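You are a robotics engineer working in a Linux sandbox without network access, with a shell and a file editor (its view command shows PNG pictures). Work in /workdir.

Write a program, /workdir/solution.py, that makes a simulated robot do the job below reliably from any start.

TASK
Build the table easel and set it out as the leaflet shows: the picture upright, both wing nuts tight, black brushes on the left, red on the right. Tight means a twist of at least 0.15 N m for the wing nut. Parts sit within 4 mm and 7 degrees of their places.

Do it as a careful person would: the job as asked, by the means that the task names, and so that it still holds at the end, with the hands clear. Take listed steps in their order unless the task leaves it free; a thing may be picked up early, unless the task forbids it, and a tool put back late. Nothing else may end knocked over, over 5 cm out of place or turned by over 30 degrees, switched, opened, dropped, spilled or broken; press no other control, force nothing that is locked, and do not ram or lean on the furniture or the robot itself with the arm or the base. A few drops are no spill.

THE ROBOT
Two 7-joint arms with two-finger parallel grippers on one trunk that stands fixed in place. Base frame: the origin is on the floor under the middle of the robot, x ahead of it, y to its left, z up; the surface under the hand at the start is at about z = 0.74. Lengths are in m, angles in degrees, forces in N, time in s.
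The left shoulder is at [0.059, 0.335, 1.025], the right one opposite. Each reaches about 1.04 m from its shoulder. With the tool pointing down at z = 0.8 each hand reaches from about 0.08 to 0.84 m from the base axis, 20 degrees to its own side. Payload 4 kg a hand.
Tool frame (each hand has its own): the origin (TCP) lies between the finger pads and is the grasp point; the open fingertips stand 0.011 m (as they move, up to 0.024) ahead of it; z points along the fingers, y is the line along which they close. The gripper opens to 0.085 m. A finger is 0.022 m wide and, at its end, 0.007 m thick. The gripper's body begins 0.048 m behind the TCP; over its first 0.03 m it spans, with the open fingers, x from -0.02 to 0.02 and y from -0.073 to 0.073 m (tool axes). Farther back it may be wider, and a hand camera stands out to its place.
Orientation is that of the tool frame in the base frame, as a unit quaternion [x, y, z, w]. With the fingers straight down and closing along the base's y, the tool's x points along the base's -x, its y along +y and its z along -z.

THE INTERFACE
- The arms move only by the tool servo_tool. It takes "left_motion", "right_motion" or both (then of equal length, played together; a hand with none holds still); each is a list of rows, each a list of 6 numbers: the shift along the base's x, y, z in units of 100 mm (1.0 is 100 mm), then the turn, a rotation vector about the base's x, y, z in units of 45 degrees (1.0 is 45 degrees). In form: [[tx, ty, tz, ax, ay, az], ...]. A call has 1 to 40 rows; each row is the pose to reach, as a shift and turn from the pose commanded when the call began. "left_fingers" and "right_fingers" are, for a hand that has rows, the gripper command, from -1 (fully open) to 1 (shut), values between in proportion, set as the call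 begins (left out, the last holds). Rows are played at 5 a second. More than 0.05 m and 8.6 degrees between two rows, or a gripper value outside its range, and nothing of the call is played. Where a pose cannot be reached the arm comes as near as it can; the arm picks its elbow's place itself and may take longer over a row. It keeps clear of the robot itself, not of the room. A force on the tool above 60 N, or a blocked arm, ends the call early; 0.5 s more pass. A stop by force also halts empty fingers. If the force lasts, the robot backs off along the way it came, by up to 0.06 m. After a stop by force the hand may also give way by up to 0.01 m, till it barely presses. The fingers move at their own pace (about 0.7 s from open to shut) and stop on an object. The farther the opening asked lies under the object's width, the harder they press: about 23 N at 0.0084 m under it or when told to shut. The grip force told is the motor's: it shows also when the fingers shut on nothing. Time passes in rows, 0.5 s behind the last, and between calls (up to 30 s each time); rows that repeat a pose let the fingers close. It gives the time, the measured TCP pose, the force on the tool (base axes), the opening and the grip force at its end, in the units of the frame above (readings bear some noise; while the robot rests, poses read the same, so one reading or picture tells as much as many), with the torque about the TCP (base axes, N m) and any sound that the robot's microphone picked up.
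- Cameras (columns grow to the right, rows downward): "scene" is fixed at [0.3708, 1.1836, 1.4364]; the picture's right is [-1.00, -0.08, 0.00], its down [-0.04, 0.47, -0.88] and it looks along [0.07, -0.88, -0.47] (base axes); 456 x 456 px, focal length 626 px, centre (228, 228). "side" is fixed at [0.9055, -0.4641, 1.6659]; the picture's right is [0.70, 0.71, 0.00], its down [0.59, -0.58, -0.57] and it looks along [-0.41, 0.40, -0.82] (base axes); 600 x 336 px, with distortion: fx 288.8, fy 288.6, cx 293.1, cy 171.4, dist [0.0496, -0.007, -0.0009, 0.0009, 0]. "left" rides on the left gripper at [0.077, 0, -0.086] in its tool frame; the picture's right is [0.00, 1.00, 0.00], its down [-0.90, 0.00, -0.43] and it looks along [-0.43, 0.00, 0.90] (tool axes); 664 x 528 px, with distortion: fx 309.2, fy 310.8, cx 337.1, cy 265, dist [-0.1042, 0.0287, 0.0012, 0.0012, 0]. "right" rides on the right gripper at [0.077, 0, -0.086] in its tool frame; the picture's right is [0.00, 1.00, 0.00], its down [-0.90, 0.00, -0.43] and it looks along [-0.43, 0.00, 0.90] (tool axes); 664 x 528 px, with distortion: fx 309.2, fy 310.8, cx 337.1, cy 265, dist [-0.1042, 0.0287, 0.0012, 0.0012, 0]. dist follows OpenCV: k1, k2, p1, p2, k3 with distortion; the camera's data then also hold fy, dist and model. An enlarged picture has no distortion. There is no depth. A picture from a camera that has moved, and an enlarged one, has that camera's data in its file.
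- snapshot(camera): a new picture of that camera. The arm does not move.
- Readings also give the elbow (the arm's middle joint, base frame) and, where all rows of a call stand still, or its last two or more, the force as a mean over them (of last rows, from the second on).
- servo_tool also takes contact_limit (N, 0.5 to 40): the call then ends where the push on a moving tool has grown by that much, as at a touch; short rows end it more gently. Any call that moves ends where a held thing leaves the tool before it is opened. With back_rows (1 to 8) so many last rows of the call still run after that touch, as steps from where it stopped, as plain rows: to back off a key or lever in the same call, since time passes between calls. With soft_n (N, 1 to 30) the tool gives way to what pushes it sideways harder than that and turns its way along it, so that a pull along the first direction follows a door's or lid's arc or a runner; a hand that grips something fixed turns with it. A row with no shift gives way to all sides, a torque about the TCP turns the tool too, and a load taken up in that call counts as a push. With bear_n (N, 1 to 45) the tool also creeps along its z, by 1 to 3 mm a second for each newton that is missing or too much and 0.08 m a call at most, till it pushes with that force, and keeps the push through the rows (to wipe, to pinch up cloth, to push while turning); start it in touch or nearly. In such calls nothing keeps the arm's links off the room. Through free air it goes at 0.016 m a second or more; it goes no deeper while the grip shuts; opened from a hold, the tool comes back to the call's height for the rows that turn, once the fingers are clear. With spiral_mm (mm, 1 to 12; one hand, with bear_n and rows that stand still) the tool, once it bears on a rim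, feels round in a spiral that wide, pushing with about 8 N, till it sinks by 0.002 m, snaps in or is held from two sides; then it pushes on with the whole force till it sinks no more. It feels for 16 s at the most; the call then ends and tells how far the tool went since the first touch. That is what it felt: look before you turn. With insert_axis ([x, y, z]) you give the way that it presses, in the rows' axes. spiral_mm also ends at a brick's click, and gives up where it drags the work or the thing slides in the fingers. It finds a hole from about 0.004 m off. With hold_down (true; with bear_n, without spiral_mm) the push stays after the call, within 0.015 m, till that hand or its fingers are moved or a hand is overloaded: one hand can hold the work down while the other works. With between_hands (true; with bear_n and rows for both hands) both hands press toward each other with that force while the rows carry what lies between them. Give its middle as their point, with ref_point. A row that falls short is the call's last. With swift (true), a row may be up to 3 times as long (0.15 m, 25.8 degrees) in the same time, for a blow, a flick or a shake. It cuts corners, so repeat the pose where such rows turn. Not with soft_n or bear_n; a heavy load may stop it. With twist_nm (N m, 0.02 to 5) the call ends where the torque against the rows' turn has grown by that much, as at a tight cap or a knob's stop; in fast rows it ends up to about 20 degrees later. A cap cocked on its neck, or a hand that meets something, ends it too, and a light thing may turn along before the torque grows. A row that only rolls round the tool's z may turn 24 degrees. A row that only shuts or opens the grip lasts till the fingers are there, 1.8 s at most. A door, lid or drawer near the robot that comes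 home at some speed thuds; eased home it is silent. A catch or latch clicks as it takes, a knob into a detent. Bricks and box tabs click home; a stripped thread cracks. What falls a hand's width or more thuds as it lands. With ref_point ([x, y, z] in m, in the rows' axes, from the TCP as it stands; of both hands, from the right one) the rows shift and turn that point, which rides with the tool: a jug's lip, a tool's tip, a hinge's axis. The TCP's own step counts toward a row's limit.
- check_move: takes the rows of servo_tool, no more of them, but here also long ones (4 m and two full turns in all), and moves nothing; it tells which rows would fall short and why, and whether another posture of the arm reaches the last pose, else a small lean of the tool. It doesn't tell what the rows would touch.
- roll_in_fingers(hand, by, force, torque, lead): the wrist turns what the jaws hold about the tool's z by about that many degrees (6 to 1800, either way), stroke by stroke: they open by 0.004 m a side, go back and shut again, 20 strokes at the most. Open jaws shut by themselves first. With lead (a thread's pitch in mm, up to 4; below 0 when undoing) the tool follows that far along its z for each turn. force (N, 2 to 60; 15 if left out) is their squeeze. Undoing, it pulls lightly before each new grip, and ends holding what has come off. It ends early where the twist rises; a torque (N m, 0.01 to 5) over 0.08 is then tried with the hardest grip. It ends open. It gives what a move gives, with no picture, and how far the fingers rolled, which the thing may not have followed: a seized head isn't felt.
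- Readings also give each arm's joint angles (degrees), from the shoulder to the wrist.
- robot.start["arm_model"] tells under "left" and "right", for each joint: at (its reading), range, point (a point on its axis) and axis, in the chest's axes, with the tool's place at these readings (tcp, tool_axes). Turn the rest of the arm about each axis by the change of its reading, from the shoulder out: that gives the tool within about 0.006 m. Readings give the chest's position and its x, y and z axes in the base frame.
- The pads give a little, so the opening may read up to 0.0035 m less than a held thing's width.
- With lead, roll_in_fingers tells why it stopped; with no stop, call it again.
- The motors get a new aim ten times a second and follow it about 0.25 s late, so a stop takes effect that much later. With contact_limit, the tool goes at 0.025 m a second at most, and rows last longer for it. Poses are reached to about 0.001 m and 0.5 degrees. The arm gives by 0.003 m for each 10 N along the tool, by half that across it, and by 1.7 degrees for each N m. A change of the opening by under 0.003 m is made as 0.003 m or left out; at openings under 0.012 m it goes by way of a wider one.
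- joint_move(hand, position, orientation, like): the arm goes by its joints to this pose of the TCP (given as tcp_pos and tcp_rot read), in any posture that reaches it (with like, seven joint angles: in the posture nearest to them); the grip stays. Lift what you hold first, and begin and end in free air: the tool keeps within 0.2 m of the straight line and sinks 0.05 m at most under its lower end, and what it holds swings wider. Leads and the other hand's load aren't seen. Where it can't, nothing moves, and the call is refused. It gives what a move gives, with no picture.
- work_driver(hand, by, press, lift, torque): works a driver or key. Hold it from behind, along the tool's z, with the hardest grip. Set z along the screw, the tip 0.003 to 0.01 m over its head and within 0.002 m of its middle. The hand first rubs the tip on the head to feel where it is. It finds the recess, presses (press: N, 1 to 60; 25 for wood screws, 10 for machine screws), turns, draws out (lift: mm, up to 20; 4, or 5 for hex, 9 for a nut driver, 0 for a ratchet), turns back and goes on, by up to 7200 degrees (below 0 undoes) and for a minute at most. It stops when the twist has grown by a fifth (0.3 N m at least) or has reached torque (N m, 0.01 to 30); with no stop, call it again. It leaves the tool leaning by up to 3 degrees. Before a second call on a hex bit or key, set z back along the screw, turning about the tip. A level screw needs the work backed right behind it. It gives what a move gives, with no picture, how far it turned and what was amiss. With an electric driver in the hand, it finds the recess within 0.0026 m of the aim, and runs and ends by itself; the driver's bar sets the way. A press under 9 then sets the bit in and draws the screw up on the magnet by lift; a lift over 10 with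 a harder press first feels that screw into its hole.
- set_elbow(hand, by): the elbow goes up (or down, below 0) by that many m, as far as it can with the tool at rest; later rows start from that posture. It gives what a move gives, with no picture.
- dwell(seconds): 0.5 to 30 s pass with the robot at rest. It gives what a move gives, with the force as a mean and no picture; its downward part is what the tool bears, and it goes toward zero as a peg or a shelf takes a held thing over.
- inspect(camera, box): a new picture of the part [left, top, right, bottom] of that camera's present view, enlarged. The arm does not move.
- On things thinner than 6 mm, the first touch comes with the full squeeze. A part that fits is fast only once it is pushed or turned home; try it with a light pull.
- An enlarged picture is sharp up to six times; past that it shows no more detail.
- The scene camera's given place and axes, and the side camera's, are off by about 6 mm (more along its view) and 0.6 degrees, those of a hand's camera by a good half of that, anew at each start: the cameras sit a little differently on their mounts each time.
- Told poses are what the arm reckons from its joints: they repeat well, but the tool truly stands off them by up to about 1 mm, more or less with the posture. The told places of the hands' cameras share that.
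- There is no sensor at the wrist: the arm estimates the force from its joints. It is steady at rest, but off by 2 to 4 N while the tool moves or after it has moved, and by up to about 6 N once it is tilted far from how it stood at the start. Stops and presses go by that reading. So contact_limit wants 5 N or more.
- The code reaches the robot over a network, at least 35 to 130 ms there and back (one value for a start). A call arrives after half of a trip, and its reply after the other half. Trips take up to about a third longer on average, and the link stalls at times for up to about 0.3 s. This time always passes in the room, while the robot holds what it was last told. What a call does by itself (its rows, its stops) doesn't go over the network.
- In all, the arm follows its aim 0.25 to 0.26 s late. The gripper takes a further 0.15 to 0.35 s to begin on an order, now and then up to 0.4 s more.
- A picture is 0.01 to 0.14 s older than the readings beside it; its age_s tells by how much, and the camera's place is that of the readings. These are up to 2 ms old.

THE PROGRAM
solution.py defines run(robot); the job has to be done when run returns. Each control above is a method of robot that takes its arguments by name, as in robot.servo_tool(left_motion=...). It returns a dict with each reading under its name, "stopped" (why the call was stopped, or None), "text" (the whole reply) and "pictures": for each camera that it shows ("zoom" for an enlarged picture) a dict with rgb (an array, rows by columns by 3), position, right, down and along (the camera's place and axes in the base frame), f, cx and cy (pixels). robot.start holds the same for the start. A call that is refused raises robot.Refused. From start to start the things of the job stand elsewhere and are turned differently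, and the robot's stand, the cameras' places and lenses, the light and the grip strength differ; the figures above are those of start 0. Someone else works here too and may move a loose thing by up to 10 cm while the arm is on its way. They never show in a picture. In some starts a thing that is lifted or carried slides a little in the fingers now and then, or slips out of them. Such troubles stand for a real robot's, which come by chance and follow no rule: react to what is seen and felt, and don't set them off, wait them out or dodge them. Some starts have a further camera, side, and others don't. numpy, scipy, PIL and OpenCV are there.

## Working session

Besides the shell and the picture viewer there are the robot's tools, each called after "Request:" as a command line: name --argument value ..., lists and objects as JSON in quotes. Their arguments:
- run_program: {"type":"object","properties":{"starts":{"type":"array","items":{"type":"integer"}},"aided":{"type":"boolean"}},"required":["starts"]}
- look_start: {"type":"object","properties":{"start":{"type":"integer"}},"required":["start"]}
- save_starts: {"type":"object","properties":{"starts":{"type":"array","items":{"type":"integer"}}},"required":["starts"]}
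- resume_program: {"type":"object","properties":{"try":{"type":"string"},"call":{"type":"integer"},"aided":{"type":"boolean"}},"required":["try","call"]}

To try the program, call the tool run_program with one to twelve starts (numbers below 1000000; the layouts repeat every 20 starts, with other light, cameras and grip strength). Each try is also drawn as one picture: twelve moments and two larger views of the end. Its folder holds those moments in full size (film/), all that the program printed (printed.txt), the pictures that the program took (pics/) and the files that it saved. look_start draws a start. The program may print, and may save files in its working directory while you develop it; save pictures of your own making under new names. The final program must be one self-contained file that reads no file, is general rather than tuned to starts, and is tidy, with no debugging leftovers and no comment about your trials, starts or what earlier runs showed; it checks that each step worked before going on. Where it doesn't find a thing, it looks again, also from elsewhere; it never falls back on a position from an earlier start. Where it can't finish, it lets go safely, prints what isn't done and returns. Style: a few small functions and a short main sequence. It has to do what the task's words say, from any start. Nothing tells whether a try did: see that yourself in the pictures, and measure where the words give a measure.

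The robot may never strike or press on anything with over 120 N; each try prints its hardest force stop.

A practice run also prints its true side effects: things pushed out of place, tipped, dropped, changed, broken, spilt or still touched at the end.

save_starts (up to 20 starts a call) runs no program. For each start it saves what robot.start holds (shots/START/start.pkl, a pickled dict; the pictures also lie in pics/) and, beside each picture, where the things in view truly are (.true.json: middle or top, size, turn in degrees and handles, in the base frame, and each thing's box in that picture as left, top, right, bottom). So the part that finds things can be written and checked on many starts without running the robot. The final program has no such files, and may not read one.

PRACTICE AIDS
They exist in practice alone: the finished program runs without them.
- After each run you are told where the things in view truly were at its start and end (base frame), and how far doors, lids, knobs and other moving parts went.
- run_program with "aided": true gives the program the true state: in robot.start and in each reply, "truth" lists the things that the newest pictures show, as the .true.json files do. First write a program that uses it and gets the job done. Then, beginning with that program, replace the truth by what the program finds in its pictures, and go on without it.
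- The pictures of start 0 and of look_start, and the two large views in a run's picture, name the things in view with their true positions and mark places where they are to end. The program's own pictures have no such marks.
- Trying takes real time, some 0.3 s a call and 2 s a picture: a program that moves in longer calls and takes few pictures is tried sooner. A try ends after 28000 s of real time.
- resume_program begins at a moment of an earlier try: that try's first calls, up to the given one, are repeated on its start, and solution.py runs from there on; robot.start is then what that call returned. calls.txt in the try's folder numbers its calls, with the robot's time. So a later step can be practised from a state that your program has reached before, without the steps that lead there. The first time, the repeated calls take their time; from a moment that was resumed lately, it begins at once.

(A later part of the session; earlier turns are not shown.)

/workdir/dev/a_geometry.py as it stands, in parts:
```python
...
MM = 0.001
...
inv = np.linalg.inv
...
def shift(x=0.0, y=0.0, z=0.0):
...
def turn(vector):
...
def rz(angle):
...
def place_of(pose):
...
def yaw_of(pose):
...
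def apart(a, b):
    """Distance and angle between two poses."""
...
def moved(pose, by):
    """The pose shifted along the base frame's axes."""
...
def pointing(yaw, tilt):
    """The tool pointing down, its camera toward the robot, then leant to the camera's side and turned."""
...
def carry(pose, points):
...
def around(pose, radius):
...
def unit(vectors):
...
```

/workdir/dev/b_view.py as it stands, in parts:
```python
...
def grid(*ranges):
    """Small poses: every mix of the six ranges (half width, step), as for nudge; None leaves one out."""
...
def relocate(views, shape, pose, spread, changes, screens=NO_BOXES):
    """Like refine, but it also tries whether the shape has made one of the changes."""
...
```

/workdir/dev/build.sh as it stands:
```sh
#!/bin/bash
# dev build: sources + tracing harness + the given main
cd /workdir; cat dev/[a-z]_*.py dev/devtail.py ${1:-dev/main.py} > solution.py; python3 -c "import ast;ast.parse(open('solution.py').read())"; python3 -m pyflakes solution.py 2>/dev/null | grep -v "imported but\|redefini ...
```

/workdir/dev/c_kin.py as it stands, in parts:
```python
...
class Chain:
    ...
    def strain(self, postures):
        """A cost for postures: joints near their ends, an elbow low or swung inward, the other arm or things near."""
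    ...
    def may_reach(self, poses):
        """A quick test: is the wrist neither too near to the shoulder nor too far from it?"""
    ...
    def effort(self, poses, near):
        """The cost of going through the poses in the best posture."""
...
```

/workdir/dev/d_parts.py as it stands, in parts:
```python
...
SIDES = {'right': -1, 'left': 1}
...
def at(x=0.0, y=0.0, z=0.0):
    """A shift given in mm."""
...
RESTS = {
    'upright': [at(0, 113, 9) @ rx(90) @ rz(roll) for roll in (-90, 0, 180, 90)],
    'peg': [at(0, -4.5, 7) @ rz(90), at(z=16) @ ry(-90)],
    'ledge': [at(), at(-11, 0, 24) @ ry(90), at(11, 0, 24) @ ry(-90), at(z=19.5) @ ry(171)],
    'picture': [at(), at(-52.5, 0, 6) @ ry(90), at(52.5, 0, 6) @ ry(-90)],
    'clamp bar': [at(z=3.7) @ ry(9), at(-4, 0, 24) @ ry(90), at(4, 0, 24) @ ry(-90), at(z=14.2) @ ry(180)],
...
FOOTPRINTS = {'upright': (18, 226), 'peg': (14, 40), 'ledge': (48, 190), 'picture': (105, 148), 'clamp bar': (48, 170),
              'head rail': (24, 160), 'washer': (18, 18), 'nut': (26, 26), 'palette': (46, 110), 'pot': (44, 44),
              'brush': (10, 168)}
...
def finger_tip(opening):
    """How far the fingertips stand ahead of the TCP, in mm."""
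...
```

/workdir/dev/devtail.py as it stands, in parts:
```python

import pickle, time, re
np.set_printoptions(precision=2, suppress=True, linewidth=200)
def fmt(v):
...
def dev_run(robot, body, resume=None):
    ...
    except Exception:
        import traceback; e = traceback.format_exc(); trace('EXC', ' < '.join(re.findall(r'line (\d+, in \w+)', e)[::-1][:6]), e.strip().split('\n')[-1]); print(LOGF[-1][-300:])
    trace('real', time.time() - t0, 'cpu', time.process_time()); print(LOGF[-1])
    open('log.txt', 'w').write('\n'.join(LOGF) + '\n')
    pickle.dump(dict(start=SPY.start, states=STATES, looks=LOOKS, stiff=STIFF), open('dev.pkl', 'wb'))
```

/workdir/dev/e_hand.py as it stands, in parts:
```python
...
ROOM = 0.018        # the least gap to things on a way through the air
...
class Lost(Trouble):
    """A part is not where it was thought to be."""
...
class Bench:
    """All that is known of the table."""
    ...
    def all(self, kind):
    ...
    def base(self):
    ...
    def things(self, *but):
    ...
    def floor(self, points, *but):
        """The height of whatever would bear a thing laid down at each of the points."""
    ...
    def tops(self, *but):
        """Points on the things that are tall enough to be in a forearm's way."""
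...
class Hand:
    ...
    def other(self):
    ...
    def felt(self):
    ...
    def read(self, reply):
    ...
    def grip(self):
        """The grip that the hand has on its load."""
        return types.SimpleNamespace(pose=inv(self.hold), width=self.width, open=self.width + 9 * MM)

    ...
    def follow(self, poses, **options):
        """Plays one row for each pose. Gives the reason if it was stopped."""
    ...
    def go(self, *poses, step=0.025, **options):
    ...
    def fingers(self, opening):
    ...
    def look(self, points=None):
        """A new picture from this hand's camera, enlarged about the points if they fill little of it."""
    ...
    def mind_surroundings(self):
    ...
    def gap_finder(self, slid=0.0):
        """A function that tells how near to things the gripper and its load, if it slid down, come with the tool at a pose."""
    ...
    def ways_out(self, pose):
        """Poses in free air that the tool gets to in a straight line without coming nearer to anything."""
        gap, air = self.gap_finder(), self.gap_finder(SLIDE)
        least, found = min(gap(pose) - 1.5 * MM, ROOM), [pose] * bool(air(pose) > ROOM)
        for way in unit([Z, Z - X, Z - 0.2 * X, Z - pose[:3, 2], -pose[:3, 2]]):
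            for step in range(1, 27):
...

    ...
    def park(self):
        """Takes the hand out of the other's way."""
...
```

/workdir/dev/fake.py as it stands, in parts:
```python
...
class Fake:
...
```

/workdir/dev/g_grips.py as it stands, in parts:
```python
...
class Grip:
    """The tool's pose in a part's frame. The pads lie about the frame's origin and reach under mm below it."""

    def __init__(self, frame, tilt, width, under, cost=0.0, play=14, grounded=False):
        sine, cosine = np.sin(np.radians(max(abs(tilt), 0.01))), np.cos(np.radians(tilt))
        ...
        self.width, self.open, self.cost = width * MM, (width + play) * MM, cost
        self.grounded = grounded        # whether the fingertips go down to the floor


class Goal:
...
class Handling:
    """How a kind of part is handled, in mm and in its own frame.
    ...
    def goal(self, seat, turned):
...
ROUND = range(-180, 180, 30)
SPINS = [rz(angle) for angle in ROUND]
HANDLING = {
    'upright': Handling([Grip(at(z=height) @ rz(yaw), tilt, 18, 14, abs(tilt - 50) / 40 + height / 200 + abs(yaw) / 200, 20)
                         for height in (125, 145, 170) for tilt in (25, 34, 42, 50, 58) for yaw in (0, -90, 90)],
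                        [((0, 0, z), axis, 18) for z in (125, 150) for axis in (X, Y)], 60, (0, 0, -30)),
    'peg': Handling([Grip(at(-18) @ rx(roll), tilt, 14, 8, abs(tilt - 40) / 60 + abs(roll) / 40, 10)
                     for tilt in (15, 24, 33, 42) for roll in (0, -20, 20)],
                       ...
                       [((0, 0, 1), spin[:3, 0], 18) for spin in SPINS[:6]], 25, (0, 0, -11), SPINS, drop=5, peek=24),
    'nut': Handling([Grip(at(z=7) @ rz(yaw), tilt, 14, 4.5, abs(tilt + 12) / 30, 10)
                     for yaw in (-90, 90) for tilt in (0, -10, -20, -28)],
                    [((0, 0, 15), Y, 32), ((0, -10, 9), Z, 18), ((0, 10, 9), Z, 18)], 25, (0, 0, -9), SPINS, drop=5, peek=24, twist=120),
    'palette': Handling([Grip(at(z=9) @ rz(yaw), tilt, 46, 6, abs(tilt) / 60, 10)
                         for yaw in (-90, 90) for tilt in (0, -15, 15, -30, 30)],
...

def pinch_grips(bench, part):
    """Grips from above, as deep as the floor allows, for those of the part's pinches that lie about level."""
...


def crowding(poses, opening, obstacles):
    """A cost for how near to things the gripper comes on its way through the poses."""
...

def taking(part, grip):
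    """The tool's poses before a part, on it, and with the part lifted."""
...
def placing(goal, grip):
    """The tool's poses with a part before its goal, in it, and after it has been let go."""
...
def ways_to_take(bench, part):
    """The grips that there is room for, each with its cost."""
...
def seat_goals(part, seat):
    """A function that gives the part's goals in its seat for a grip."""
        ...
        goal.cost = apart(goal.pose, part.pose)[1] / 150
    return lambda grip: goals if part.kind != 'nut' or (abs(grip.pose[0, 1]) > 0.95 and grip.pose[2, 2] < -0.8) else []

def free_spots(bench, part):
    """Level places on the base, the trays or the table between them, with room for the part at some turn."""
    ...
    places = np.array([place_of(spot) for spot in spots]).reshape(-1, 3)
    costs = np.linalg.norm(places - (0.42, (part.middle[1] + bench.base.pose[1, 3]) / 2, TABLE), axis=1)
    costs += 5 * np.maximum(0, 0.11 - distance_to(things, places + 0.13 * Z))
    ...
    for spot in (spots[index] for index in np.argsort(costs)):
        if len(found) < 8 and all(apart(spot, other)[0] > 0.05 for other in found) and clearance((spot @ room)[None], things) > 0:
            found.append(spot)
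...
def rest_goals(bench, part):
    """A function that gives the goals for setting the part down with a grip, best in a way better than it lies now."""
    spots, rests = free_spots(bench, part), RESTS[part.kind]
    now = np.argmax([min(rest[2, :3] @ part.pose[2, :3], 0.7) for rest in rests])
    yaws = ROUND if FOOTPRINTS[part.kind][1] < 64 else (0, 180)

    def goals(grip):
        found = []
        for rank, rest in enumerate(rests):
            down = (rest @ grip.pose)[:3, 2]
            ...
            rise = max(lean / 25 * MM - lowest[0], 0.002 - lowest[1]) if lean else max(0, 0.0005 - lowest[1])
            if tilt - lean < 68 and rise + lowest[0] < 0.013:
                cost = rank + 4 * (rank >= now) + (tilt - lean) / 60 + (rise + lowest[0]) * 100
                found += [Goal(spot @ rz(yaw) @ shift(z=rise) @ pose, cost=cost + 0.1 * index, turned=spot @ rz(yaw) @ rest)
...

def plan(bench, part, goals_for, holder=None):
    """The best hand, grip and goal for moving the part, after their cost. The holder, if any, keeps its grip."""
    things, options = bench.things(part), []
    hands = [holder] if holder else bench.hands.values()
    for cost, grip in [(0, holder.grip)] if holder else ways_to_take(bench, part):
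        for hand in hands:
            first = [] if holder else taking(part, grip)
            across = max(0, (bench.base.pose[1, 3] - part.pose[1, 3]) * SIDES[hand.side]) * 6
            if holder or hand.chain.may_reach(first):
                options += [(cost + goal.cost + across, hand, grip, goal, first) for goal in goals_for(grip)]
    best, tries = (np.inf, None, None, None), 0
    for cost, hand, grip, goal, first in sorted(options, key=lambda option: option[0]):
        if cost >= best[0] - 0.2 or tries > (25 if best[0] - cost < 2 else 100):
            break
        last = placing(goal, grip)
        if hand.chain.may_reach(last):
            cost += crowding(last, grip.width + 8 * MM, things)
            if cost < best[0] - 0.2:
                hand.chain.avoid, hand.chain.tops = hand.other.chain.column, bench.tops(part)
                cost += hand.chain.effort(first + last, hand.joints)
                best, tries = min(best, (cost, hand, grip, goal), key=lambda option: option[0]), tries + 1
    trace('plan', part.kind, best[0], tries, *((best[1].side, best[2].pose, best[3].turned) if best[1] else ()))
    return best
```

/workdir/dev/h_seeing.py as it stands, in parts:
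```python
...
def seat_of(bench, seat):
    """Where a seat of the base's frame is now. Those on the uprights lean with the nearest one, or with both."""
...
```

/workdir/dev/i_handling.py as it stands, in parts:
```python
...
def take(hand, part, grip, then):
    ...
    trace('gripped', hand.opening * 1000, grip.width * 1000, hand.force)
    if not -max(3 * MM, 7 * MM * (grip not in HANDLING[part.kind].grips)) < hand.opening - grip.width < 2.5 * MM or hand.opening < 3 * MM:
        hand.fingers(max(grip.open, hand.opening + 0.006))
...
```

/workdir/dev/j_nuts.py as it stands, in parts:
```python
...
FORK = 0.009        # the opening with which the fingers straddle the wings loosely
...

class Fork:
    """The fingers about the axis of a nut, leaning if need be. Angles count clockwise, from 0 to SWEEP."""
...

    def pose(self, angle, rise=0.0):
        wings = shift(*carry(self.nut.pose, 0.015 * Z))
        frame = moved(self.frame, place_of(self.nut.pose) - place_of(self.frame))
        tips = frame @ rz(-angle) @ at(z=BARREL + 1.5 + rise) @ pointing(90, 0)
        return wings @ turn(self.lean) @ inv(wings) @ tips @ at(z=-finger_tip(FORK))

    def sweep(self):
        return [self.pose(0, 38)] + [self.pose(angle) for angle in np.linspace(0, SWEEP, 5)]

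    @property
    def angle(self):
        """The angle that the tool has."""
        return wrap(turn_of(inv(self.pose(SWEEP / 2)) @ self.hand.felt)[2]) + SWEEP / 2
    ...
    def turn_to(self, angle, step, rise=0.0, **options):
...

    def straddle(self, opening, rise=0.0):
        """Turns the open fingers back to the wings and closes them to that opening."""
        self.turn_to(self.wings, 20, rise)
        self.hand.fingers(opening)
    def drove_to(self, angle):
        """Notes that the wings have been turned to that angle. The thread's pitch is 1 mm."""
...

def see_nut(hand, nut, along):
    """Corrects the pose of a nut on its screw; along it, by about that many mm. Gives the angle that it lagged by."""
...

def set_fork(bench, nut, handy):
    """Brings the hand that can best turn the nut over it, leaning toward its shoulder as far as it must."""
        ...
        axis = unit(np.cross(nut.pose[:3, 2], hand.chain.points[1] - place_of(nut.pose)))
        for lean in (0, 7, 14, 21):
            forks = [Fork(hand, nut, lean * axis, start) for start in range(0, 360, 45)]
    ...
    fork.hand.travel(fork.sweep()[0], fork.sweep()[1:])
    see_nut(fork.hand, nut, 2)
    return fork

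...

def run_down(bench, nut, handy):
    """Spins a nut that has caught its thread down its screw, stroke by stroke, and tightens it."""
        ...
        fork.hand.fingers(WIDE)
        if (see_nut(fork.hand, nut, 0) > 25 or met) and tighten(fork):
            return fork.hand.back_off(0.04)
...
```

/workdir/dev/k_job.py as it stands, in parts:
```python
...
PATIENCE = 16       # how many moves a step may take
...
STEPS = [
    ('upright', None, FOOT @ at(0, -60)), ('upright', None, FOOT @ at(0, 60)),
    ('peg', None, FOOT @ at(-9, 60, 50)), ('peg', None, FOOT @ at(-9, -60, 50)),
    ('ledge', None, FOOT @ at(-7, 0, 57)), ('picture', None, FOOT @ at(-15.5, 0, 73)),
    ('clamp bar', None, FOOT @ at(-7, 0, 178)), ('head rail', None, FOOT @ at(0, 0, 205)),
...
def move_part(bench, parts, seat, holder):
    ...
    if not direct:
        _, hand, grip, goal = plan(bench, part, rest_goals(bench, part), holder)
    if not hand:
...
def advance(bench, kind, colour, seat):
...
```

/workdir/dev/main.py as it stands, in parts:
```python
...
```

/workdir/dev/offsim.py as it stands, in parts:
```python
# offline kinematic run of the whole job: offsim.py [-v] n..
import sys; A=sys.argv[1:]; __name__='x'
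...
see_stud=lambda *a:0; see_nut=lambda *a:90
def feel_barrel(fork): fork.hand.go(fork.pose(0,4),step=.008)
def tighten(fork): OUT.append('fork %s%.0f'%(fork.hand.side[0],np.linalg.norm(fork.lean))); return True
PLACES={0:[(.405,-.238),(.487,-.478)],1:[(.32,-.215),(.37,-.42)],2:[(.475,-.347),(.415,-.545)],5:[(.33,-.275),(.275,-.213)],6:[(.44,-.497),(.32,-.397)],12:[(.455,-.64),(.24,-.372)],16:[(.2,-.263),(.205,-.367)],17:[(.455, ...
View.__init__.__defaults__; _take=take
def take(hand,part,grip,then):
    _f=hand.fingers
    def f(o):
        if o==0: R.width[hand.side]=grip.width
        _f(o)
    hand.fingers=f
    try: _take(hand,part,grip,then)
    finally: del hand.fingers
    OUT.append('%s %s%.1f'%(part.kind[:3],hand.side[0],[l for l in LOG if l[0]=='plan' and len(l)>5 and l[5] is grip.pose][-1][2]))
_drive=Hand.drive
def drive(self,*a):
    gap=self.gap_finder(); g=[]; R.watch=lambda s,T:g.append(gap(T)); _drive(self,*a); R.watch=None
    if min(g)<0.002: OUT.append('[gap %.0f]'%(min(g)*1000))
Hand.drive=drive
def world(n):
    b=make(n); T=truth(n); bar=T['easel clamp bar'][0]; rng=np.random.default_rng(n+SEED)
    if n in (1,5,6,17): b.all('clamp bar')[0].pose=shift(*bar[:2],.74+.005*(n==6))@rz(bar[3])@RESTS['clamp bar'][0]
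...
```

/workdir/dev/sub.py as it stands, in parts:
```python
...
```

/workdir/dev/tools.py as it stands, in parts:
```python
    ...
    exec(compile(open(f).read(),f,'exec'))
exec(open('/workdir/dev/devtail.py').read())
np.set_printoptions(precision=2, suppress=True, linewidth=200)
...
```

```bash
cd /workdir; cat > /tmp/e3.py <<'EOF'
exec(open('/workdir/dev/sub.py').read())
between('g_grips.py',"    'nut': Handling(","    'palette': Handling","""    'nut': Handling([Grip(at(z=7) @ rz(yaw), tilt, 14, 4.5, abs(tilt + 15) / 30, 10)
                     for yaw in (-90, 90) for tilt in (0, -10, -20, -28, -38, -48)],
                    [((0, 0, 15), Y, 32)], 25, (0, 0, -9), SPINS, drop=5, peek=24, twist=120),
""")
between('g_grips.py',"def pinch_grips","def crowding",'''def pinches_of(part):
    """Where the part may be pinched as it lies: middle, axis, width in mm and cost. A nut may be grabbed any way."""
    pinches = [(carry(part.pose, np.array(point) * MM), part.pose[:3, :3] @ axis, width, 0)
               for point, axis, width in HANDLING[part.kind].pinches]
    if part.kind != 'nut':
        return [pinch for pinch in pinches if abs(pinch[1][2]) < 0.5 or part.kind == 'picture']
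    (middle, axis, width, _), points = pinches[0], carry(part.pose, part.shape.edges[:, 0])
    pinches = [(middle - abs(axis[2]) * width * MM / 2 * Z, unit(axis * (1, 1, 0)), width, 0)] * bool(abs(axis[2]) < 0.5)
    for frame in map(rz, range(0, 180, 20)):
        spans = carry(inv(frame), points)
        pinches.append((carry(frame, (spans.min(axis=0) + spans.max(axis=0)) / 2), frame[:3, 1], np.ptp(spans[:, 1]) / MM, 4))
    return pinches


def pinch_grips(bench, part):
    """Grips from above for the part's pinches, as deep as the floor allows."""
    grips = []
    for middle, axis, width, cost in pinches_of(part):
        frame = shift(*middle)
        frame[:3, 1:3] = np.c_[axis, unit(Z - axis[2] * axis)]
        frame[:3, 0] = np.cross(frame[:3, 1], frame[:3, 2])
        height = (middle[2] - bench.floor(middle[None], part)[0]) / MM - 0.5
        tilts = (0, 20) if cost else (0, 15, 30) if part.kind == 'nut' else (0, 15, 30, 45, 58)
        grips += [Grip(inv(part.pose) @ frame @ rz(yaw), tilt, width, under, cost + 2.5 + (tilt / 55) ** 2 - under / 15,
                       6 if cost else 10, grounded=under == height, blind=cost > 0)
                  for yaw in (0, 180) for tilt in {*tilts, *np.negative(tilts)}
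                  for under in min(12, height) - np.array([0, 2, 4.5]) if under == height or under > 2.5]
    return grips


''')
sub('g_grips.py',"cost=0.0, play=14, grounded=False):","cost=0.0, play=14, grounded=False, blind=False):")
sub('g_grips.py',"""        self.grounded = grounded        # whether the fingertips go down to the floor
""","""        self.grounded = grounded        # whether the fingertips go down to the floor
        self.blind = blind              # whether the part will turn as the fingers shut
""")
sub('e_hand.py',"open=self.width + 9 * MM)","open=self.width + 9 * MM, blind=False)")
sub('g_grips.py',"""    return lambda grip: goals if part.kind != 'nut' or (abs(grip.pose[0, 1]) > 0.95 and grip.pose[2, 2] < -0.8) else []""",
"""    by_barrel = lambda grip: abs(grip.pose[0, 1]) > 0.95 and grip.pose[2, 2] < -0.6 and grip.width < 16 * MM
    return lambda grip: goals if part.kind != 'nut' or by_barrel(grip) else []""")
sub('g_grips.py',"""            if tilt - lean < 68 and rise + lowest[0] < 0.013:""","""            if tilt - lean < 68 and rise + lowest[0] < 0.013 and (rank == now or not grip.blind):""")
sub('g_grips.py',"now = np.argmax([min(rest[2, :3] @ part.pose[2, :3], 0.7) for rest in rests])","likeness = [rest[2, :3] @ part.pose[2, :3] for rest in rests]\n    same, now = np.argmax(np.minimum(likeness, 0.7)), np.argmax(likeness)")
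sub('g_grips.py',"4 * (rank >= now)","4 * (rank >= same)")
sub('i_handling.py',"""    if not -max(3 * MM, 7 * MM * (grip not in HANDLING[part.kind].grips)) < hand.opening - grip.width < 2.5 * MM or hand.opening < 3 * MM:""",
"""    if not (3 * MM if grip.blind else grip.width - 3.5 * MM) < hand.opening < grip.width + 2.5 * MM:""")
between('j_nuts.py','FORK = ','class Fork','''FORK = 0.017        # the opening with which the fingers straddle the nut loosely
WIDE = 0.042        # the opening with which they pass round its wings
SWEEP = 270         # how far the wrist may turn in one stroke
SLACK = 29          # how far the wings lag behind the fork
TIGHT = 0.4         # by how many N m the twist's reading, which is good to 0.1, has to grow


''')
between('j_nuts.py','    def pose(self','    def sweep','''    def pose(self, angle, rise=0.0):
        """The tool's pose at an angle, with the fingertips' lowest corner that many mm over the nut's underside."""
        middle = carry(self.nut.pose, 0.011 * Z)
        frame = shift(*middle - place_of(self.frame)) @ self.frame @ rz(-angle) @ pointing(90, 0)
        frame = shift(*middle) @ turn(self.lean) @ shift(*-middle) @ frame
        axis = self.nut.pose[:3, 2] @ frame[:3, :3]
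        ahead = (11 - 1 - rise - np.abs(axis[:2]) @ (11, 14)) / -axis[2]
        if rise:
            return moved(self.pose(angle), rise * MM * self.nut.pose[:3, 2])
        return frame @ at(z=ahead - finger_tip(FORK))

''')
sub('j_nuts.py',"""        ahead = (11 - 1 - rise - np.abs(axis[:2]) @ (11, 14)) / -axis[2]
        if rise:
            return moved(self.pose(angle), rise * MM * self.nut.pose[:3, 2])
        return frame @ at(z=ahead - finger_tip(FORK))
""","""        ahead = (10 - np.abs(axis[:2]) @ (11, 14)) / -axis[2]
        return moved(frame @ at(z=ahead - finger_tip(FORK)), rise * MM * self.nut.pose[:3, 2])
""")
sub('j_nuts.py',"with the fingertips' lowest corner that many mm over the nut's underside.","with the fingertips as low as the washer allows, or that many mm higher.")
sub('j_nuts.py',"self.pose(0, 38)","self.pose(0, 45)")
sub('j_nuts.py',"def straddle(self, opening, rise=0.0):","def straddle(self, opening):")
sub('j_nuts.py',"self.turn_to(self.wings, 20, rise)","self.turn_to(self.wings, 20)")
between('j_nuts.py','def see_nut','def set_fork','''def see_nut(hand, nut, earlier=None):
    """Corrects the pose of a nut on its screw, along it only with an earlier view. Gives the angle that it lagged by."""
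    views = [hand.look(around(nut.pose, 0.03))] + [earlier] * bool(earlier)
    changes = grid((4, 1), (4, 1), (6, 3) if earlier else None, None, None, (90, 7.5))
    pose, support = relocate(views, nut.shape, nut.pose, (1.5, 1.5, 3 * bool(earlier), 0.1, 0.1, 6), changes)
    trace('  nut', inv(nut.pose) @ pose, support)
    if support < 0.45:
        raise Lost(nut)
    lag, nut.pose = yaw_of(inv(nut.pose) @ pose), pose
    return abs(lag)


''')
sub('j_nuts.py',"    see_nut(fork.hand, nut, 2)\n","""    first = fork.hand.look(around(nut.pose, 0.03))
    fork.turn_to(120, 8, 30)
    see_nut(fork.hand, nut, first)
    fork.hand.go(fork.pose(120), step=0.006)
""")
sub('j_nuts.py',"fork.turn_to(120, 8, 30)","fork.turn_to(120, 8, 45)")
between('j_nuts.py','def feel_barrel','def tighten','')
sub('j_nuts.py',"    feel_barrel(fork)\n","")
sub('j_nuts.py',"see_nut(fork.hand, nut, 0)","see_nut(fork.hand, nut)")
sub('j_nuts.py',"for lean in (0, 7, 14, 21):","for lean in range(0, 25, 4):")
between('j_nuts.py','def tighten','def run_down','''def tighten(fork):
    """Shuts the fingers on the nut and turns till the twist is high or prises them open. Tells whether it did."""
    hand = fork.hand
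    fork.straddle(0)
    calm, width, tight = hand.torque, hand.opening, False
    for angle in np.arange(5, 86, 5):
        hand.follow([fork.pose(fork.wings + angle)])
        twist = (calm - hand.torque) @ hand.felt[:3, 2]
        trace('    twist', angle, twist, hand.opening * 1000, hand.force)
        tight = 12 * MM < width < 20 * MM and (twist > TIGHT or hand.opening > width + 6 * MM)
        if tight or (angle > 50 and twist < 0.15):
            break
    trace('tighten', tight, fork.angle - fork.wings, twist, width * 1000, hand.opening * 1000)
    fork.drove_to(fork.angle - SLACK * tight)
    hand.fingers(WIDE)
    return tight


''')
sub('offsim.py',"def feel_barrel(fork): fork.hand.go(fork.pose(0,4),step=.008)\n","")
EOF
python3 /tmp/e3.py; (python3 dev/offsim.py -nuts 0 9 2 5 > /tmp/o1 2>&1 &  python3 dev/offsim.py -nuts 6 12 16 17 > /tmp/o2 2>&1; wait; cat /tmp/o1 /tmp/o2 | cut -c1-400)
```

```text
0 cpu 13 sim 230 swing 24 calls 122 nut r5.5 nut l5.0 fork l8 nut r9.5 nut r3.9 fork r16
9 cpu 63 sim 438 swing 22 calls 290 nut r5.4 nut r5.3 nut r4.9 nut r4.9 nut r4.9 nut r4.9 nut r4.9 nut r4.9 nut r4.9 nut r4.9 nut r4.9 nut r4.9 nut r4.9 nut r4.9 nut r4.9 nut r4.9 nut FAIL nut r7.2 nut r4.3 fork r20
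2 cpu 15 sim 247 swing 29 calls 137 nut r6.1 nut l9.1 fork r24 nut r5.9 nut r5.2 nut r5.5 fork r20
5 cpu 36 sim 118 swing 16 calls 64 nut r10.2 nut r4.0 fork r12 T:no way to move the nut is with T:no way to move the nut is with nut FAIL
6 cpu 24 sim 269 swing 27 calls 153 nut r6.1 nut r3.3 fork r16 nut r17.1 nut r11.8 nut r6.7 nut r2.3 fork r12
12 cpu 12 sim 244 swing 54 calls 135 nut r5.2 nut r2.2 fork r0 nut r5.5 nut r2.0 fork r0
16 cpu 29 sim 316 swing 80 calls 173 nut l10.5 nut l3.1 fork l0 nut r18.4 nut r14.8 nut r7.4 nut r2.0 fork r0
17 cpu 13 sim 226 swing 27 calls 123 nut r6.0 nut l7.3 fork l16 nut r7.1 nut r4.3 fork r20
```

```bash
cd /workdir; cat > /tmp/e4.py <<'EOF'
exec(open('/workdir/dev/sub.py').read())
sub('g_grips.py','''def plan(bench, part, goals_for, holder=None):
    """The best hand, grip and goal for moving the part, after their cost. The holder, if any, keeps its grip."""''',
'''def outlook_for(bench, part, seat):
    """A function that gives a cost for leaving the part at a goal: how hard it is to take it from there to the seat."""
    known = {}

    def outlook(goal):
        if goal.turned.tobytes() not in known:
            now, part.pose = part.pose, goal.turned
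            known[goal.turned.tobytes()] = np.clip(plan(bench, part, seat_goals(part, seat))[0] / 2 - 3, 0, 3)
            part.pose = now
        return known[goal.turned.tobytes()]
    return outlook


def plan(bench, part, goals_for, holder=None, outlook=None):
    """The best hand, grip and goal for moving the part, after their cost. The holder, if any, keeps its grip."""''')
sub('g_grips.py',"""                best, tries = min(""","""                cost += outlook(goal) if outlook and cost < best[0] else 0
                best, tries = min(""")
sub('g_grips.py',"    trace('plan', part.kind, best[0], tries,","    trace('plan' if sys._getframe(1).f_code.co_name != 'outlook' else '    later', part.kind, best[0], tries,")
sub('devtail.py',"import pickle, time, re","import pickle, time, re, sys")
sub('k_job.py',"plan(bench, part, rest_goals(bench, part), holder)","plan(bench, part, rest_goals(bench, part), holder, outlook_for(bench, part, seat_of(bench, seat)))")
sub('j_nuts.py',"""        self.turn_to(self.wings, 20)
""","""        self.turn_to(self.wings, 20, 3)
        self.hand.go(self.pose(self.wings))
""")
EOF
python3 /tmp/e4.py; (python3 dev/offsim.py -nuts 9 2  > /tmp/o1 2>&1 &  python3 dev/offsim.py -v -nuts 5 > /tmp/o2 2>&1; wait; cat /tmp/o1; head -12 /tmp/o2 | cut -c1-200; tail -1 /tmp/o2)
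```

```text
9 cpu 237 sim 439 swing 22 calls 291 nut r8.4 nut r8.3 nut r7.9 nut r7.9 nut r7.9 nut r7.9 nut r7.9 nut r7.9 nut r7.9 nut r7.9 nut r7.9 nut r7.9 nut r7.9 nut r7.9 nut r7.9 nut r7.9 nut FAIL nut r7.2 nut r4.3 fork r20
2 cpu 21 sim 211 swing 13 calls 119 nut r6.6 nut r3.9 fork r24 nut r6.2 nut r4.8 fork r20
   plan nut inf 0
   plan nut inf 0
   plan nut 10.2 36 right <-21.1 -0.0 5.0|-122.8 0.0 -131.6> <325.0 -320.0 746.0|0.0 0.0 150.0>
   plan nut 3.95 26 right <0.0 -4.7 29.1|-111.6 -111.6 -27.8> <0.0 0.0 0.0|0.0 0.0 0.0>
   plan nut inf 0
   stroke None 270 17
   plan nut inf 0
   plan nut inf 101
   TROUBLE nut no way to move the nut is within reach
   plan nut inf 0
   plan nut inf 101
   TROUBLE nut no way to move the nut is within reach
5 cpu 50 sim 119 swing 16 calls 65 nut r10.2 nut r4.0 fork r12 T:no way to move the nut is with T:no way to move the nut is with nut FAIL
```

```bash
cd /workdir; cat > /tmp/t2.py <<'EOF'
import sys; sys.argv=['x','lib']
exec(open('/workdir/dev/offsim.py').read())
def setup(n):
    R=Fake(n); b=Bench(R); b.parts,b.clutter=world(n)
    for h in b.hands.values(): h.park()
    for kind,colour,seat in STEPS[:10]:
        p=[p for p in b.all(kind) if p.seat is None][0]; p.pose=seat_of(b,seat); p.seat=seat
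    return b
OUT=[]
b=setup(9); nut=b.all('nut')[0]; S=seat_of(b,STEPS[10][2]); h=b.hands['left']; h.chain.avoid=h.other.chain.column; h.chain.tops=b.tops()
for g in HANDLING['nut'].grips[:6]:
    out=[]
    for goal in seat_goals(nut,S)(g):
        last=placing(goal,g)
        out.append('%.1f/%.1f'%(crowding(last,.022,b.things(nut)),h.chain.effort(last,h.joints)) if h.chain.may_reach(last) else '-')
    print(out)
b=setup(5); nut=b.all('nut')[1]; print(fmt(nut.pose),fmt(inv(b.all('small tray')[0].pose)@nut.pose))
for c,g in sorted(ways_to_take(b,nut),key=lambda o:o[0])[:8]:
    print('%.1f'%c,desc(nut.pose@g.pose),g.width,[ '%.1f'%h.chain.effort(taking(nut,g),h.joints) for h in b.hands.values()],len(rest_goals(b,nut)(g)))
EOF
python3 /tmp/t2.py
```

```text
Traceback (most recent call last):
  File "/tmp/t2.py", line 10, in <module>
    b=setup(9); nut=b.all('nut')[0]; S=seat_of(b,STEPS[10][2]); h=b.hands['left']; h.chain.avoid=h.other.chain.column; h.chain.tops=b.tops()
  File "/tmp/t2.py", line 5, in setup
    for h in b.hands.values(): h.park()
                               ~~~~~~^^
  File "/workdir/dev/e_hand.py", line 354, in park
    self.rise_to(*place)
    ~~~~~~~~~~~~^^^^^^^^
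  File "/workdir/dev/e_hand.py", line 348, in rise_to
    self.travel_to_easiest([shift(x, y, z) @ pointing(self.yaw + more, 0) for more in (0, 25, -25, 60, -60)])
    ~~~~~~~~~~~~~~~~~~~~~~^^^^^^^^^^^^^^^^^^^^^^^^^^^^^^^^^^^^^^^^^^^^^^^^^^^^^^^^^^^^^^^^^^^^^^^^^^^^^^^^^^^
  File "/workdir/dev/e_hand.py", line 318, in travel_to_easiest
    return self.drive(*route)
           ~~~~~~~~~~^^^^^^^^
  File "<string>", line 25, in drive
NameError: name 'R' is not defined
```

```bash
cd /workdir; sed -i 's/^def setup(n):/def setup(n):\n    global R/' /tmp/t2.py; python3 /tmp/t2.py
```

```text
['-', '-', '-', '-', '-', '-', '-', '-', '-', '-', '-', '-']
['-', '-', '-', '-', '-', '-', '-', '-', '-', '-', '-', '-']
['-', '-', '-', '-', '-', '-', '-', '-', '-', '-', '-', '-']
['-', '-', '-', '-', '-', '-', '-', '-', '-', '-', '-', '-']
['-', '-', '-', '-', '-', '-', '-', '-', '-', '-', '-', '-']
['-', '-', '-', '-', '-', '-', '-', '-', '-', '-', '-', '-']
<276.3 -206.4 747.0|87.8 43.3 -68.9> <-164.7 83.6 7.0|87.8 43.3 -68.9>
6.5 t0>-4 c180 0.02339369064094987 ['inf', '3.9'] 96
6.5 t0>-172 c0 0.02339369064094987 ['inf', '3.6'] 96
6.6 t20>-0 c0 0.02339369064094987 ['1.0', '3.6'] 96
6.6 t20>-0 c180 0.02339369064094987 ['1.3', '3.9'] 96
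6.7 t0>-172 c0 0.02339369064094987 ['inf', '3.6'] 96
6.7 t0>-4 c180 0.02339369064094987 ['inf', '3.9'] 96
6.9 t20>-0 c0 0.02339369064094987 ['1.0', '3.6'] 96
6.9 t20>-0 c180 0.02339369064094987 ['1.3', '4.0'] 96
```

```bash
cd /workdir; cat > /tmp/e5.py <<'EOF'
exec(open('/workdir/dev/sub.py').read())
between('g_grips.py',"    things, options = bench.things(part), []\n    hands","    trace('plan'",'''    things, options = bench.things(part), []
    for hand in bench.hands.values():
        hand.chain.avoid, hand.chain.tops = hand.other.chain.column, bench.tops(part)
    for cost, grip in [(0, holder.grip)] if holder else ways_to_take(bench, part):
        for hand in [holder] if holder else bench.hands.values():
            across = max(0, (bench.base.pose[1, 3] - part.pose[1, 3]) * SIDES[hand.side]) * 6
            if holder or hand.chain.may_reach(taking(part, grip)):
                options += [(cost + goal.cost + across, hand, grip, goal) for goal in goals_for(grip)]
    to_take = functools.cache(lambda hand, grip: hand.chain.effort(taking(part, grip), hand.joints))
    best, tries = (np.inf, None, None, None), 0
    for cost, hand, grip, goal in sorted(options, key=lambda option: option[0]):
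        if cost >= best[0] - 0.2 or tries > (25 if best[0] - cost < 2 else 100):
            break
        last = placing(goal, grip)
        if hand.chain.may_reach(last) and (holder or cost + to_take(hand, grip) < best[0]):
            cost += crowding(last, grip.width + 8 * MM, things)
            if cost < best[0] - 0.2:
                cost += hand.chain.effort(([] if holder else taking(part, grip)) + last, hand.joints)
                cost += outlook(goal) if outlook and cost < best[0] else 0
                best, tries = min(best, (cost, hand, grip, goal), key=lambda option: option[0]), tries + 1
''')
sub('g_grips.py',"peek=24, twist=120)","peek=24, twist=90)")
sub('g_grips.py',"[((0, 0, 15), Y, 32)], 25, (0, 0, -9), SPINS,","[((0, 0, 15), Y, 32)], 25, (0, 0, -9), [rz(angle) for angle in range(0, 360, 20)],\n                    ")
sub('g_grips.py',"                     drop=5, peek=24, twist=90","                    drop=5, peek=24, twist=90")
EOF
python3 /tmp/e5.py; (python3 dev/offsim.py -nuts 9 2 18 0 1 > /tmp/o1 2>&1 &  python3 dev/offsim.py -nuts 5 16 6 17 12 > /tmp/o2 2>&1; wait; cat /tmp/o1 /tmp/o2 | cut -c1-300)
```

```text
9 cpu 15 sim 225 swing 18 calls 121 nut r5.6 nut l6.5 fork l24 nut r7.6 nut r3.5 fork r20
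2 cpu 13 sim 219 swing 23 calls 121 nut r6.1 nut r4.4 fork r24 nut r6.0 nut r4.1 fork r20
18 cpu 17 sim 230 swing 35 calls 127 nut r9.0 nut r2.9 fork r20 nut r11.2 nut r2.2 fork r16
0 cpu 18 sim 242 swing 41 calls 129 nut r5.5 nut r3.2 fork l12 nut r10.0 nut l2.6 fork l16
1 cpu 19 sim 236 swing 44 calls 129 nut r6.6 nut r3.4 fork l8 nut r7.6 nut r2.5 fork r12
5 cpu 31 sim 247 swing 34 calls 141 nut r10.2 nut r2.8 fork r12 nut r17.2 nut r7.2 nut r1.8 fork r4
16 cpu 35 sim 297 swing 49 calls 166 nut l10.5 nut l3.1 fork l0 nut r21.4 nut r17.8 nut r7.7 nut r2.0 fork r0
6 cpu 33 sim 251 swing 35 calls 143 nut r6.1 nut r2.5 fork r16 nut r20.1 nut l13.4 nut r2.2 fork r8
17 cpu 14 sim 238 swing 41 calls 128 nut r6.0 nut r4.9 fork l20 nut r6.8 nut r3.1 fork r20
12 cpu 17 sim 245 swing 55 calls 137 nut r5.2 nut r2.2 fork r0 nut r5.5 nut r2.0 fork r0
```

```bash
cd /workdir; (python3 dev/offsim.py 9 > /tmp/o1 2>&1 &  python3 dev/offsim.py 16 > /tmp/o2 2>&1; wait; cat /tmp/o1 /tmp/o2 | cut -c1-600); dev/build.sh; tail -2 solution.py
```

```text
9 cpu 45 sim 947 swing 93 calls 618 upr l1.7 upr l1.6 peg r2.6 peg r1.7 led l4.9 pic l0.7 cla l3.6 hea l3.7 was r1.1 was r1.4 nut r5.3 nut l6.4 fork l24 nut r7.8 nut r3.4 fork r20 pal r0.9 pot r1.9 pot r0.9 bru l3.4 bru r2.5 bru r0.8 bru r0.2
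16 cpu 160 sim 1162 swing 99 calls 793 upr l2.1 upr l1.5 peg l7.6 peg l7.2 led l4.7 pic l0.6 cla l1.9 hea l2.6 was r1.5 was r1.5 nut l10.0 nut l2.8 fork l0 nut r20.9 nut r17.8 nut r16.4 nut r16.4 nut r16.4 nut r16.4 nut r16.4 nut r16.4 nut r16.4 nut r16.4 nut r16.4 nut r16.4 nut r16.4 nut r16.4 nut r16.4 nut r16.4 nut FAIL pal r0.8 pot r1.0 pot r1.1 bru r2.4 bru r5.1 bru r1.5 bru r0.8
def run(robot): dev_run(robot, body, RESUME)
RESUME=None
```

```bash
cd /workdir; cat >> /tmp/t2.py <<'EOF'
EOF
python3 - <<'EOF'
s=open('/tmp/t2.py').read(); s=s[:s.index("b=setup(9)")]
s+='''
b=setup(16); nut=b.all('nut')[1]; S=seat_of(b,STEPS[11][2]); b.parts.remove(b.all('nut')[0])
print(fmt(nut.pose), [fmt(s)[:20] for s in free_spots(b,nut)])
for r in (1,3):
  for s in free_spots(b,nut)[:4]:
    out=[]
    for yaw in range(0,360,60):
        nut.pose=s@rz(yaw)@RESTS['nut'][r]; c,h,g,goal=plan(b,nut,rest_goals(b,nut))
        out.append('%.1f%s%s'%(c,h.side[0],'B' if g.blind else ' up' if goal.turned[2,2]>.9 else ' side') if h else '-')
    print(r,fmt(s)[:20],out)
'''
open('/tmp/t3.py','w').write(s)
EOF
python3 /tmp/t3.py
```

```text
<201.4 -375.3 747.0|-39.2 88.9 66.0> ['<290.0 -190.0 740.0|', '<305.0 -265.0 746.0|', '<290.0 -130.0 740.0|', '<590.0 -175.0 740.0|', '<275.0 -70.0 740.0|0', '<620.0 -220.0 740.0|', '<605.0 -115.0 740.0|', '<620.0 -280.0 740.0|']
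1 <290.0 -190.0 740.0| ['6.5r up', '6.7r up', '12.2r side', '8.9r up', '8.6r up', '13.0rB']
1 <305.0 -265.0 746.0| ['6.0r up', '13.0rB', '11.2r side', '9.9r side', '10.4r side', '12.9rB']
1 <290.0 -130.0 740.0| ['7.0r up', '13.0rB', '13.0rB', '7.6r up', '13.0rB', '13.1rB']
1 <590.0 -175.0 740.0| ['6.4r up', '6.4r up', '8.4r up', '7.3r up', '6.9r up', '5.8r up']
3 <290.0 -130.0 740.0| ['11.8r side', '14.5rB', '14.5rB', '10.8r side', '14.5rB', '14.5rB']
3 <275.0 -70.0 740.0|0 ['11.6r side', '14.3rB', '14.3rB', '10.9l up', '11.6r side', '14.4rB']
3 <290.0 -190.0 740.0| ['10.8r side', '14.6rB', '14.6rB', '11.0r side', '11.1r side', '14.7rB']
3 <275.0 -10.0 740.0|0 ['11.5l side', '14.4rB', '14.4rB', '11.2l up', '14.4lB', '14.5lB']
```

```bash
cd /workdir; cat > /tmp/e6.py <<'EOF'
exec(open('/workdir/dev/sub.py').read())
between('g_grips.py',"def outlook_for","def plan(",'''def plan_rest(bench, part, seat, holder):
    """Like plan, for setting the part down so that it can go to the seat from there, at once or after one more move."""
    goals_for, known = rest_goals(bench, part), {}

    def outlook(goal):
        if goal.turned.tobytes() not in known:
            now, part.pose = part.pose, goal.turned
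            cost = plan(bench, part, seat_goals(part, seat))[0]
            if not np.isfinite(cost) and goal.turned[2, :3] @ RESTS[part.kind][0][2, :3] < 0.9:
                cost = 3 + plan(bench, part, lambda grip: goals_for(grip, 1))[0]
            known[goal.turned.tobytes()], part.pose = np.clip(cost / 2 - 3, 0, 7), now
        return known[goal.turned.tobytes()]
    return plan(bench, part, goals_for, holder, outlook)


''')
sub('g_grips.py',"""    def goals(grip):
        found = []
        for rank, rest in enumerate(rests):""","""    def goals(grip, ranks=None):
        found = []
        for rank, rest in enumerate(rests[:ranks]):""")
sub('g_grips.py',"len(found) < 8 and all(apart(spot, other)[0] > 0.05","len(found) < 10 and all(apart(spot, other)[0] > 0.075")
sub('g_grips.py',"(0.42, (part.middle[1]","(0.46, (part.middle[1]")
sub('g_grips.py',"yaws = ROUND if FOOTPRINTS[part.kind][1] < 64 else (0, 180)","yaws = range(0, 360, 45 if FOOTPRINTS[part.kind][1] < 64 else 180)")
sub('k_job.py',"plan(bench, part, rest_goals(bench, part), holder, outlook_for(bench, part, seat_of(bench, seat)))","plan_rest(bench, part, seat_of(bench, seat), holder)")
EOF
python3 /tmp/e6.py; (SEED=1 python3 dev/offsim.py -nuts 16 6 12 > /tmp/o1 2>&1 &  python3 dev/offsim.py -nuts 16 5 6 > /tmp/o2 2>&1; wait; cat /tmp/o1 /tmp/o2 | cut -c1-300)
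```

```text
16 cpu 20 sim 241 swing 38 calls 126 nut l11.1 nut r3.0 fork r4 nut r6.6 nut r1.6 fork r0
6 cpu 43 sim 240 swing 29 calls 140 nut r6.4 nut r2.3 fork r16 nut r19.9 nut r8.0 nut r1.8 fork r8
12 cpu 15 sim 225 swing 31 calls 125 nut r5.3 nut r1.6 fork r0 nut r5.3 nut r1.3 fork r0
16 cpu 53 sim 295 swing 68 calls 157 nut l10.6 nut r3.0 fork r4 nut r20.0 nut r6.3 nut r1.4 fork r0
5 cpu 136 sim 189 swing 23 calls 119 nut r9.7 nut r2.3 fork r12 nut r16.2 nut r7.0 nut r1.6 T:there is no room for the hand T:there is no room for the hand nut FAIL
6 cpu 33 sim 227 swing 14 calls 132 nut r6.3 nut r2.6 fork r16 nut r20.0 nut r8.1 nut r1.8 fork r8
```

```bash
cd /workdir; python3 - <<'EOF'
s=open('/tmp/t2.py').read(); s=s[:s.index("b=setup(9)")]
s+='''
import traceback
b=setup(5); PATIENCE=4
do_step(b,*STEPS[10]); PATIENCE=3; do_step(b,*STEPS[11]); print(OUT)
for h in b.hands.values(): print(h.side,fmt(h.pose),h.joints,h.yaw)
try: advance(b,*STEPS[11])
except Trouble: print(traceback.format_exc()[-900:])
for h in b.hands.values():
    h.mind_surroundings(); print(h.side,fmt(h.pose),h.joints,len(h.ways_out(h.pose)),h.gap_finder()(h.pose),h.chain.strain(h.joints[None]))
'''
open('/tmp/t3.py','w').write(s)
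EOF
python3 /tmp/t3.py 2>&1 | cut -c1-200
```

```text
['nut r9.7', 'nut r2.3', 'fork r12', 'nut r16.2', 'nut r7.0', 'nut r1.6']
right <637.3 -127.7 793.3|-162.2 -67.2 -14.2> [ 35.21  53.12  34.6   80.62 -43.16  50.76  58.02] -135.00056635537786
left <380.0 450.0 1100.0|-90.1 155.8 0.0> [  4.27   3.66  27.15  93.11  -1.68  83.63 142.97] 60.07930373176461
r/dev/i_handling.py", line 221, in put_in
    bring(hand, how.goal(seat_of(bench, seat), turned))
    ~~~~~^^^^^^^^^^^^^^^^^^^^^^^^^^^^^^^^^^^^^^^^^^^^^^
  File "/workdir/dev/i_handling.py", line 54, in bring
    hand.travel(poses[0], poses[1:], short=True)
    ~~~~~~~~~~~^^^^^^^^^^^^^^^^^^^^^^^^^^^^^^^^^
  File "/workdir/dev/e_hand.py", line 219, in travel
    self.rise_to(ahead, 0.25 * SIDES[self.side], 1.12)
    ~~~~~~~~~~~~^^^^^^^^^^^^^^^^^^^^^^^^^^^^^^^^^^^^^^
  File "/workdir/dev/e_hand.py", line 348, in rise_to
    self.travel_to_easiest([shift(x, y, z) @ pointing(self.yaw + more, 0) for more in (0, 25, -25, 60, -60)])
    ~~~~~~~~~~~~~~~~~~~~~~^^^^^^^^^^^^^^^^^^^^^^^^^^^^^^^^^^^^^^^^^^^^^^^^^^^^^^^^^^^^^^^^^^^^^^^^^^^^^^^^^^^
  File "/workdir/dev/e_hand.py", line 319, in travel_to_easiest
    raise Trouble('there is no room for the hand')
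x.Trouble: there is no room for the hand

right <637.3 -127.7 793.3|-162.2 -67.2 -14.2> [ 35.21  53.12  34.6   80.62 -43.16  50.76  58.02] 1 0.019 [0.6]
left <380.0 450.0 1100.0|-90.1 155.8 0.0> [  4.27   3.66  27.15  93.11  -1.68  83.63 142.97] 9 0.019 [0.]
```

```bash
cd /workdir; python3 - <<'EOF'
exec(open('/workdir/dev/sub.py').read())
sub('e_hand.py',"min(gap(pose) - 1.5 * MM, ROOM), [pose]","min(gap(pose) - 1.5 * MM, 0.011), [pose]")
sub('e_hand.py',"[Z, Z - X, Z - 0.2 * X, Z - pose[:3, 2], -pose[:3, 2]]","[Z, Z - X, Z - 0.2 * X, Z - pose[:3, 2], -pose[:3, 2], Z + 0.3 * Y, Z - 0.3 * Y]")
EOF
(python3 dev/offsim.py 3 > /tmp/o1 2>&1 &  python3 dev/offsim.py -nuts 5 > /tmp/o2 2>&1; wait; cat /tmp/o1 /tmp/o2 | cut -c1-400); dev/build.sh
```

```text
3 cpu 127 sim 960 swing 85 calls 629 upr l2.0 upr l1.5 peg r6.1 peg l7.2 led l2.6 pic l0.4 cla l1.5 hea l2.0 was r0.9 was r1.4 nut r11.2 nut r6.6 nut r2.0 fork r12 nut r5.9 nut r1.8 fork r4 pal r1.4 pot r1.4 pot r0.9 bru r2.6 bru r3.6 bru r1.4 bru r0.8
5 cpu 85 sim 253 swing 29 calls 141 nut r9.7 nut r2.3 fork r12 nut r16.2 nut r7.0 nut r1.6 fork r4
```

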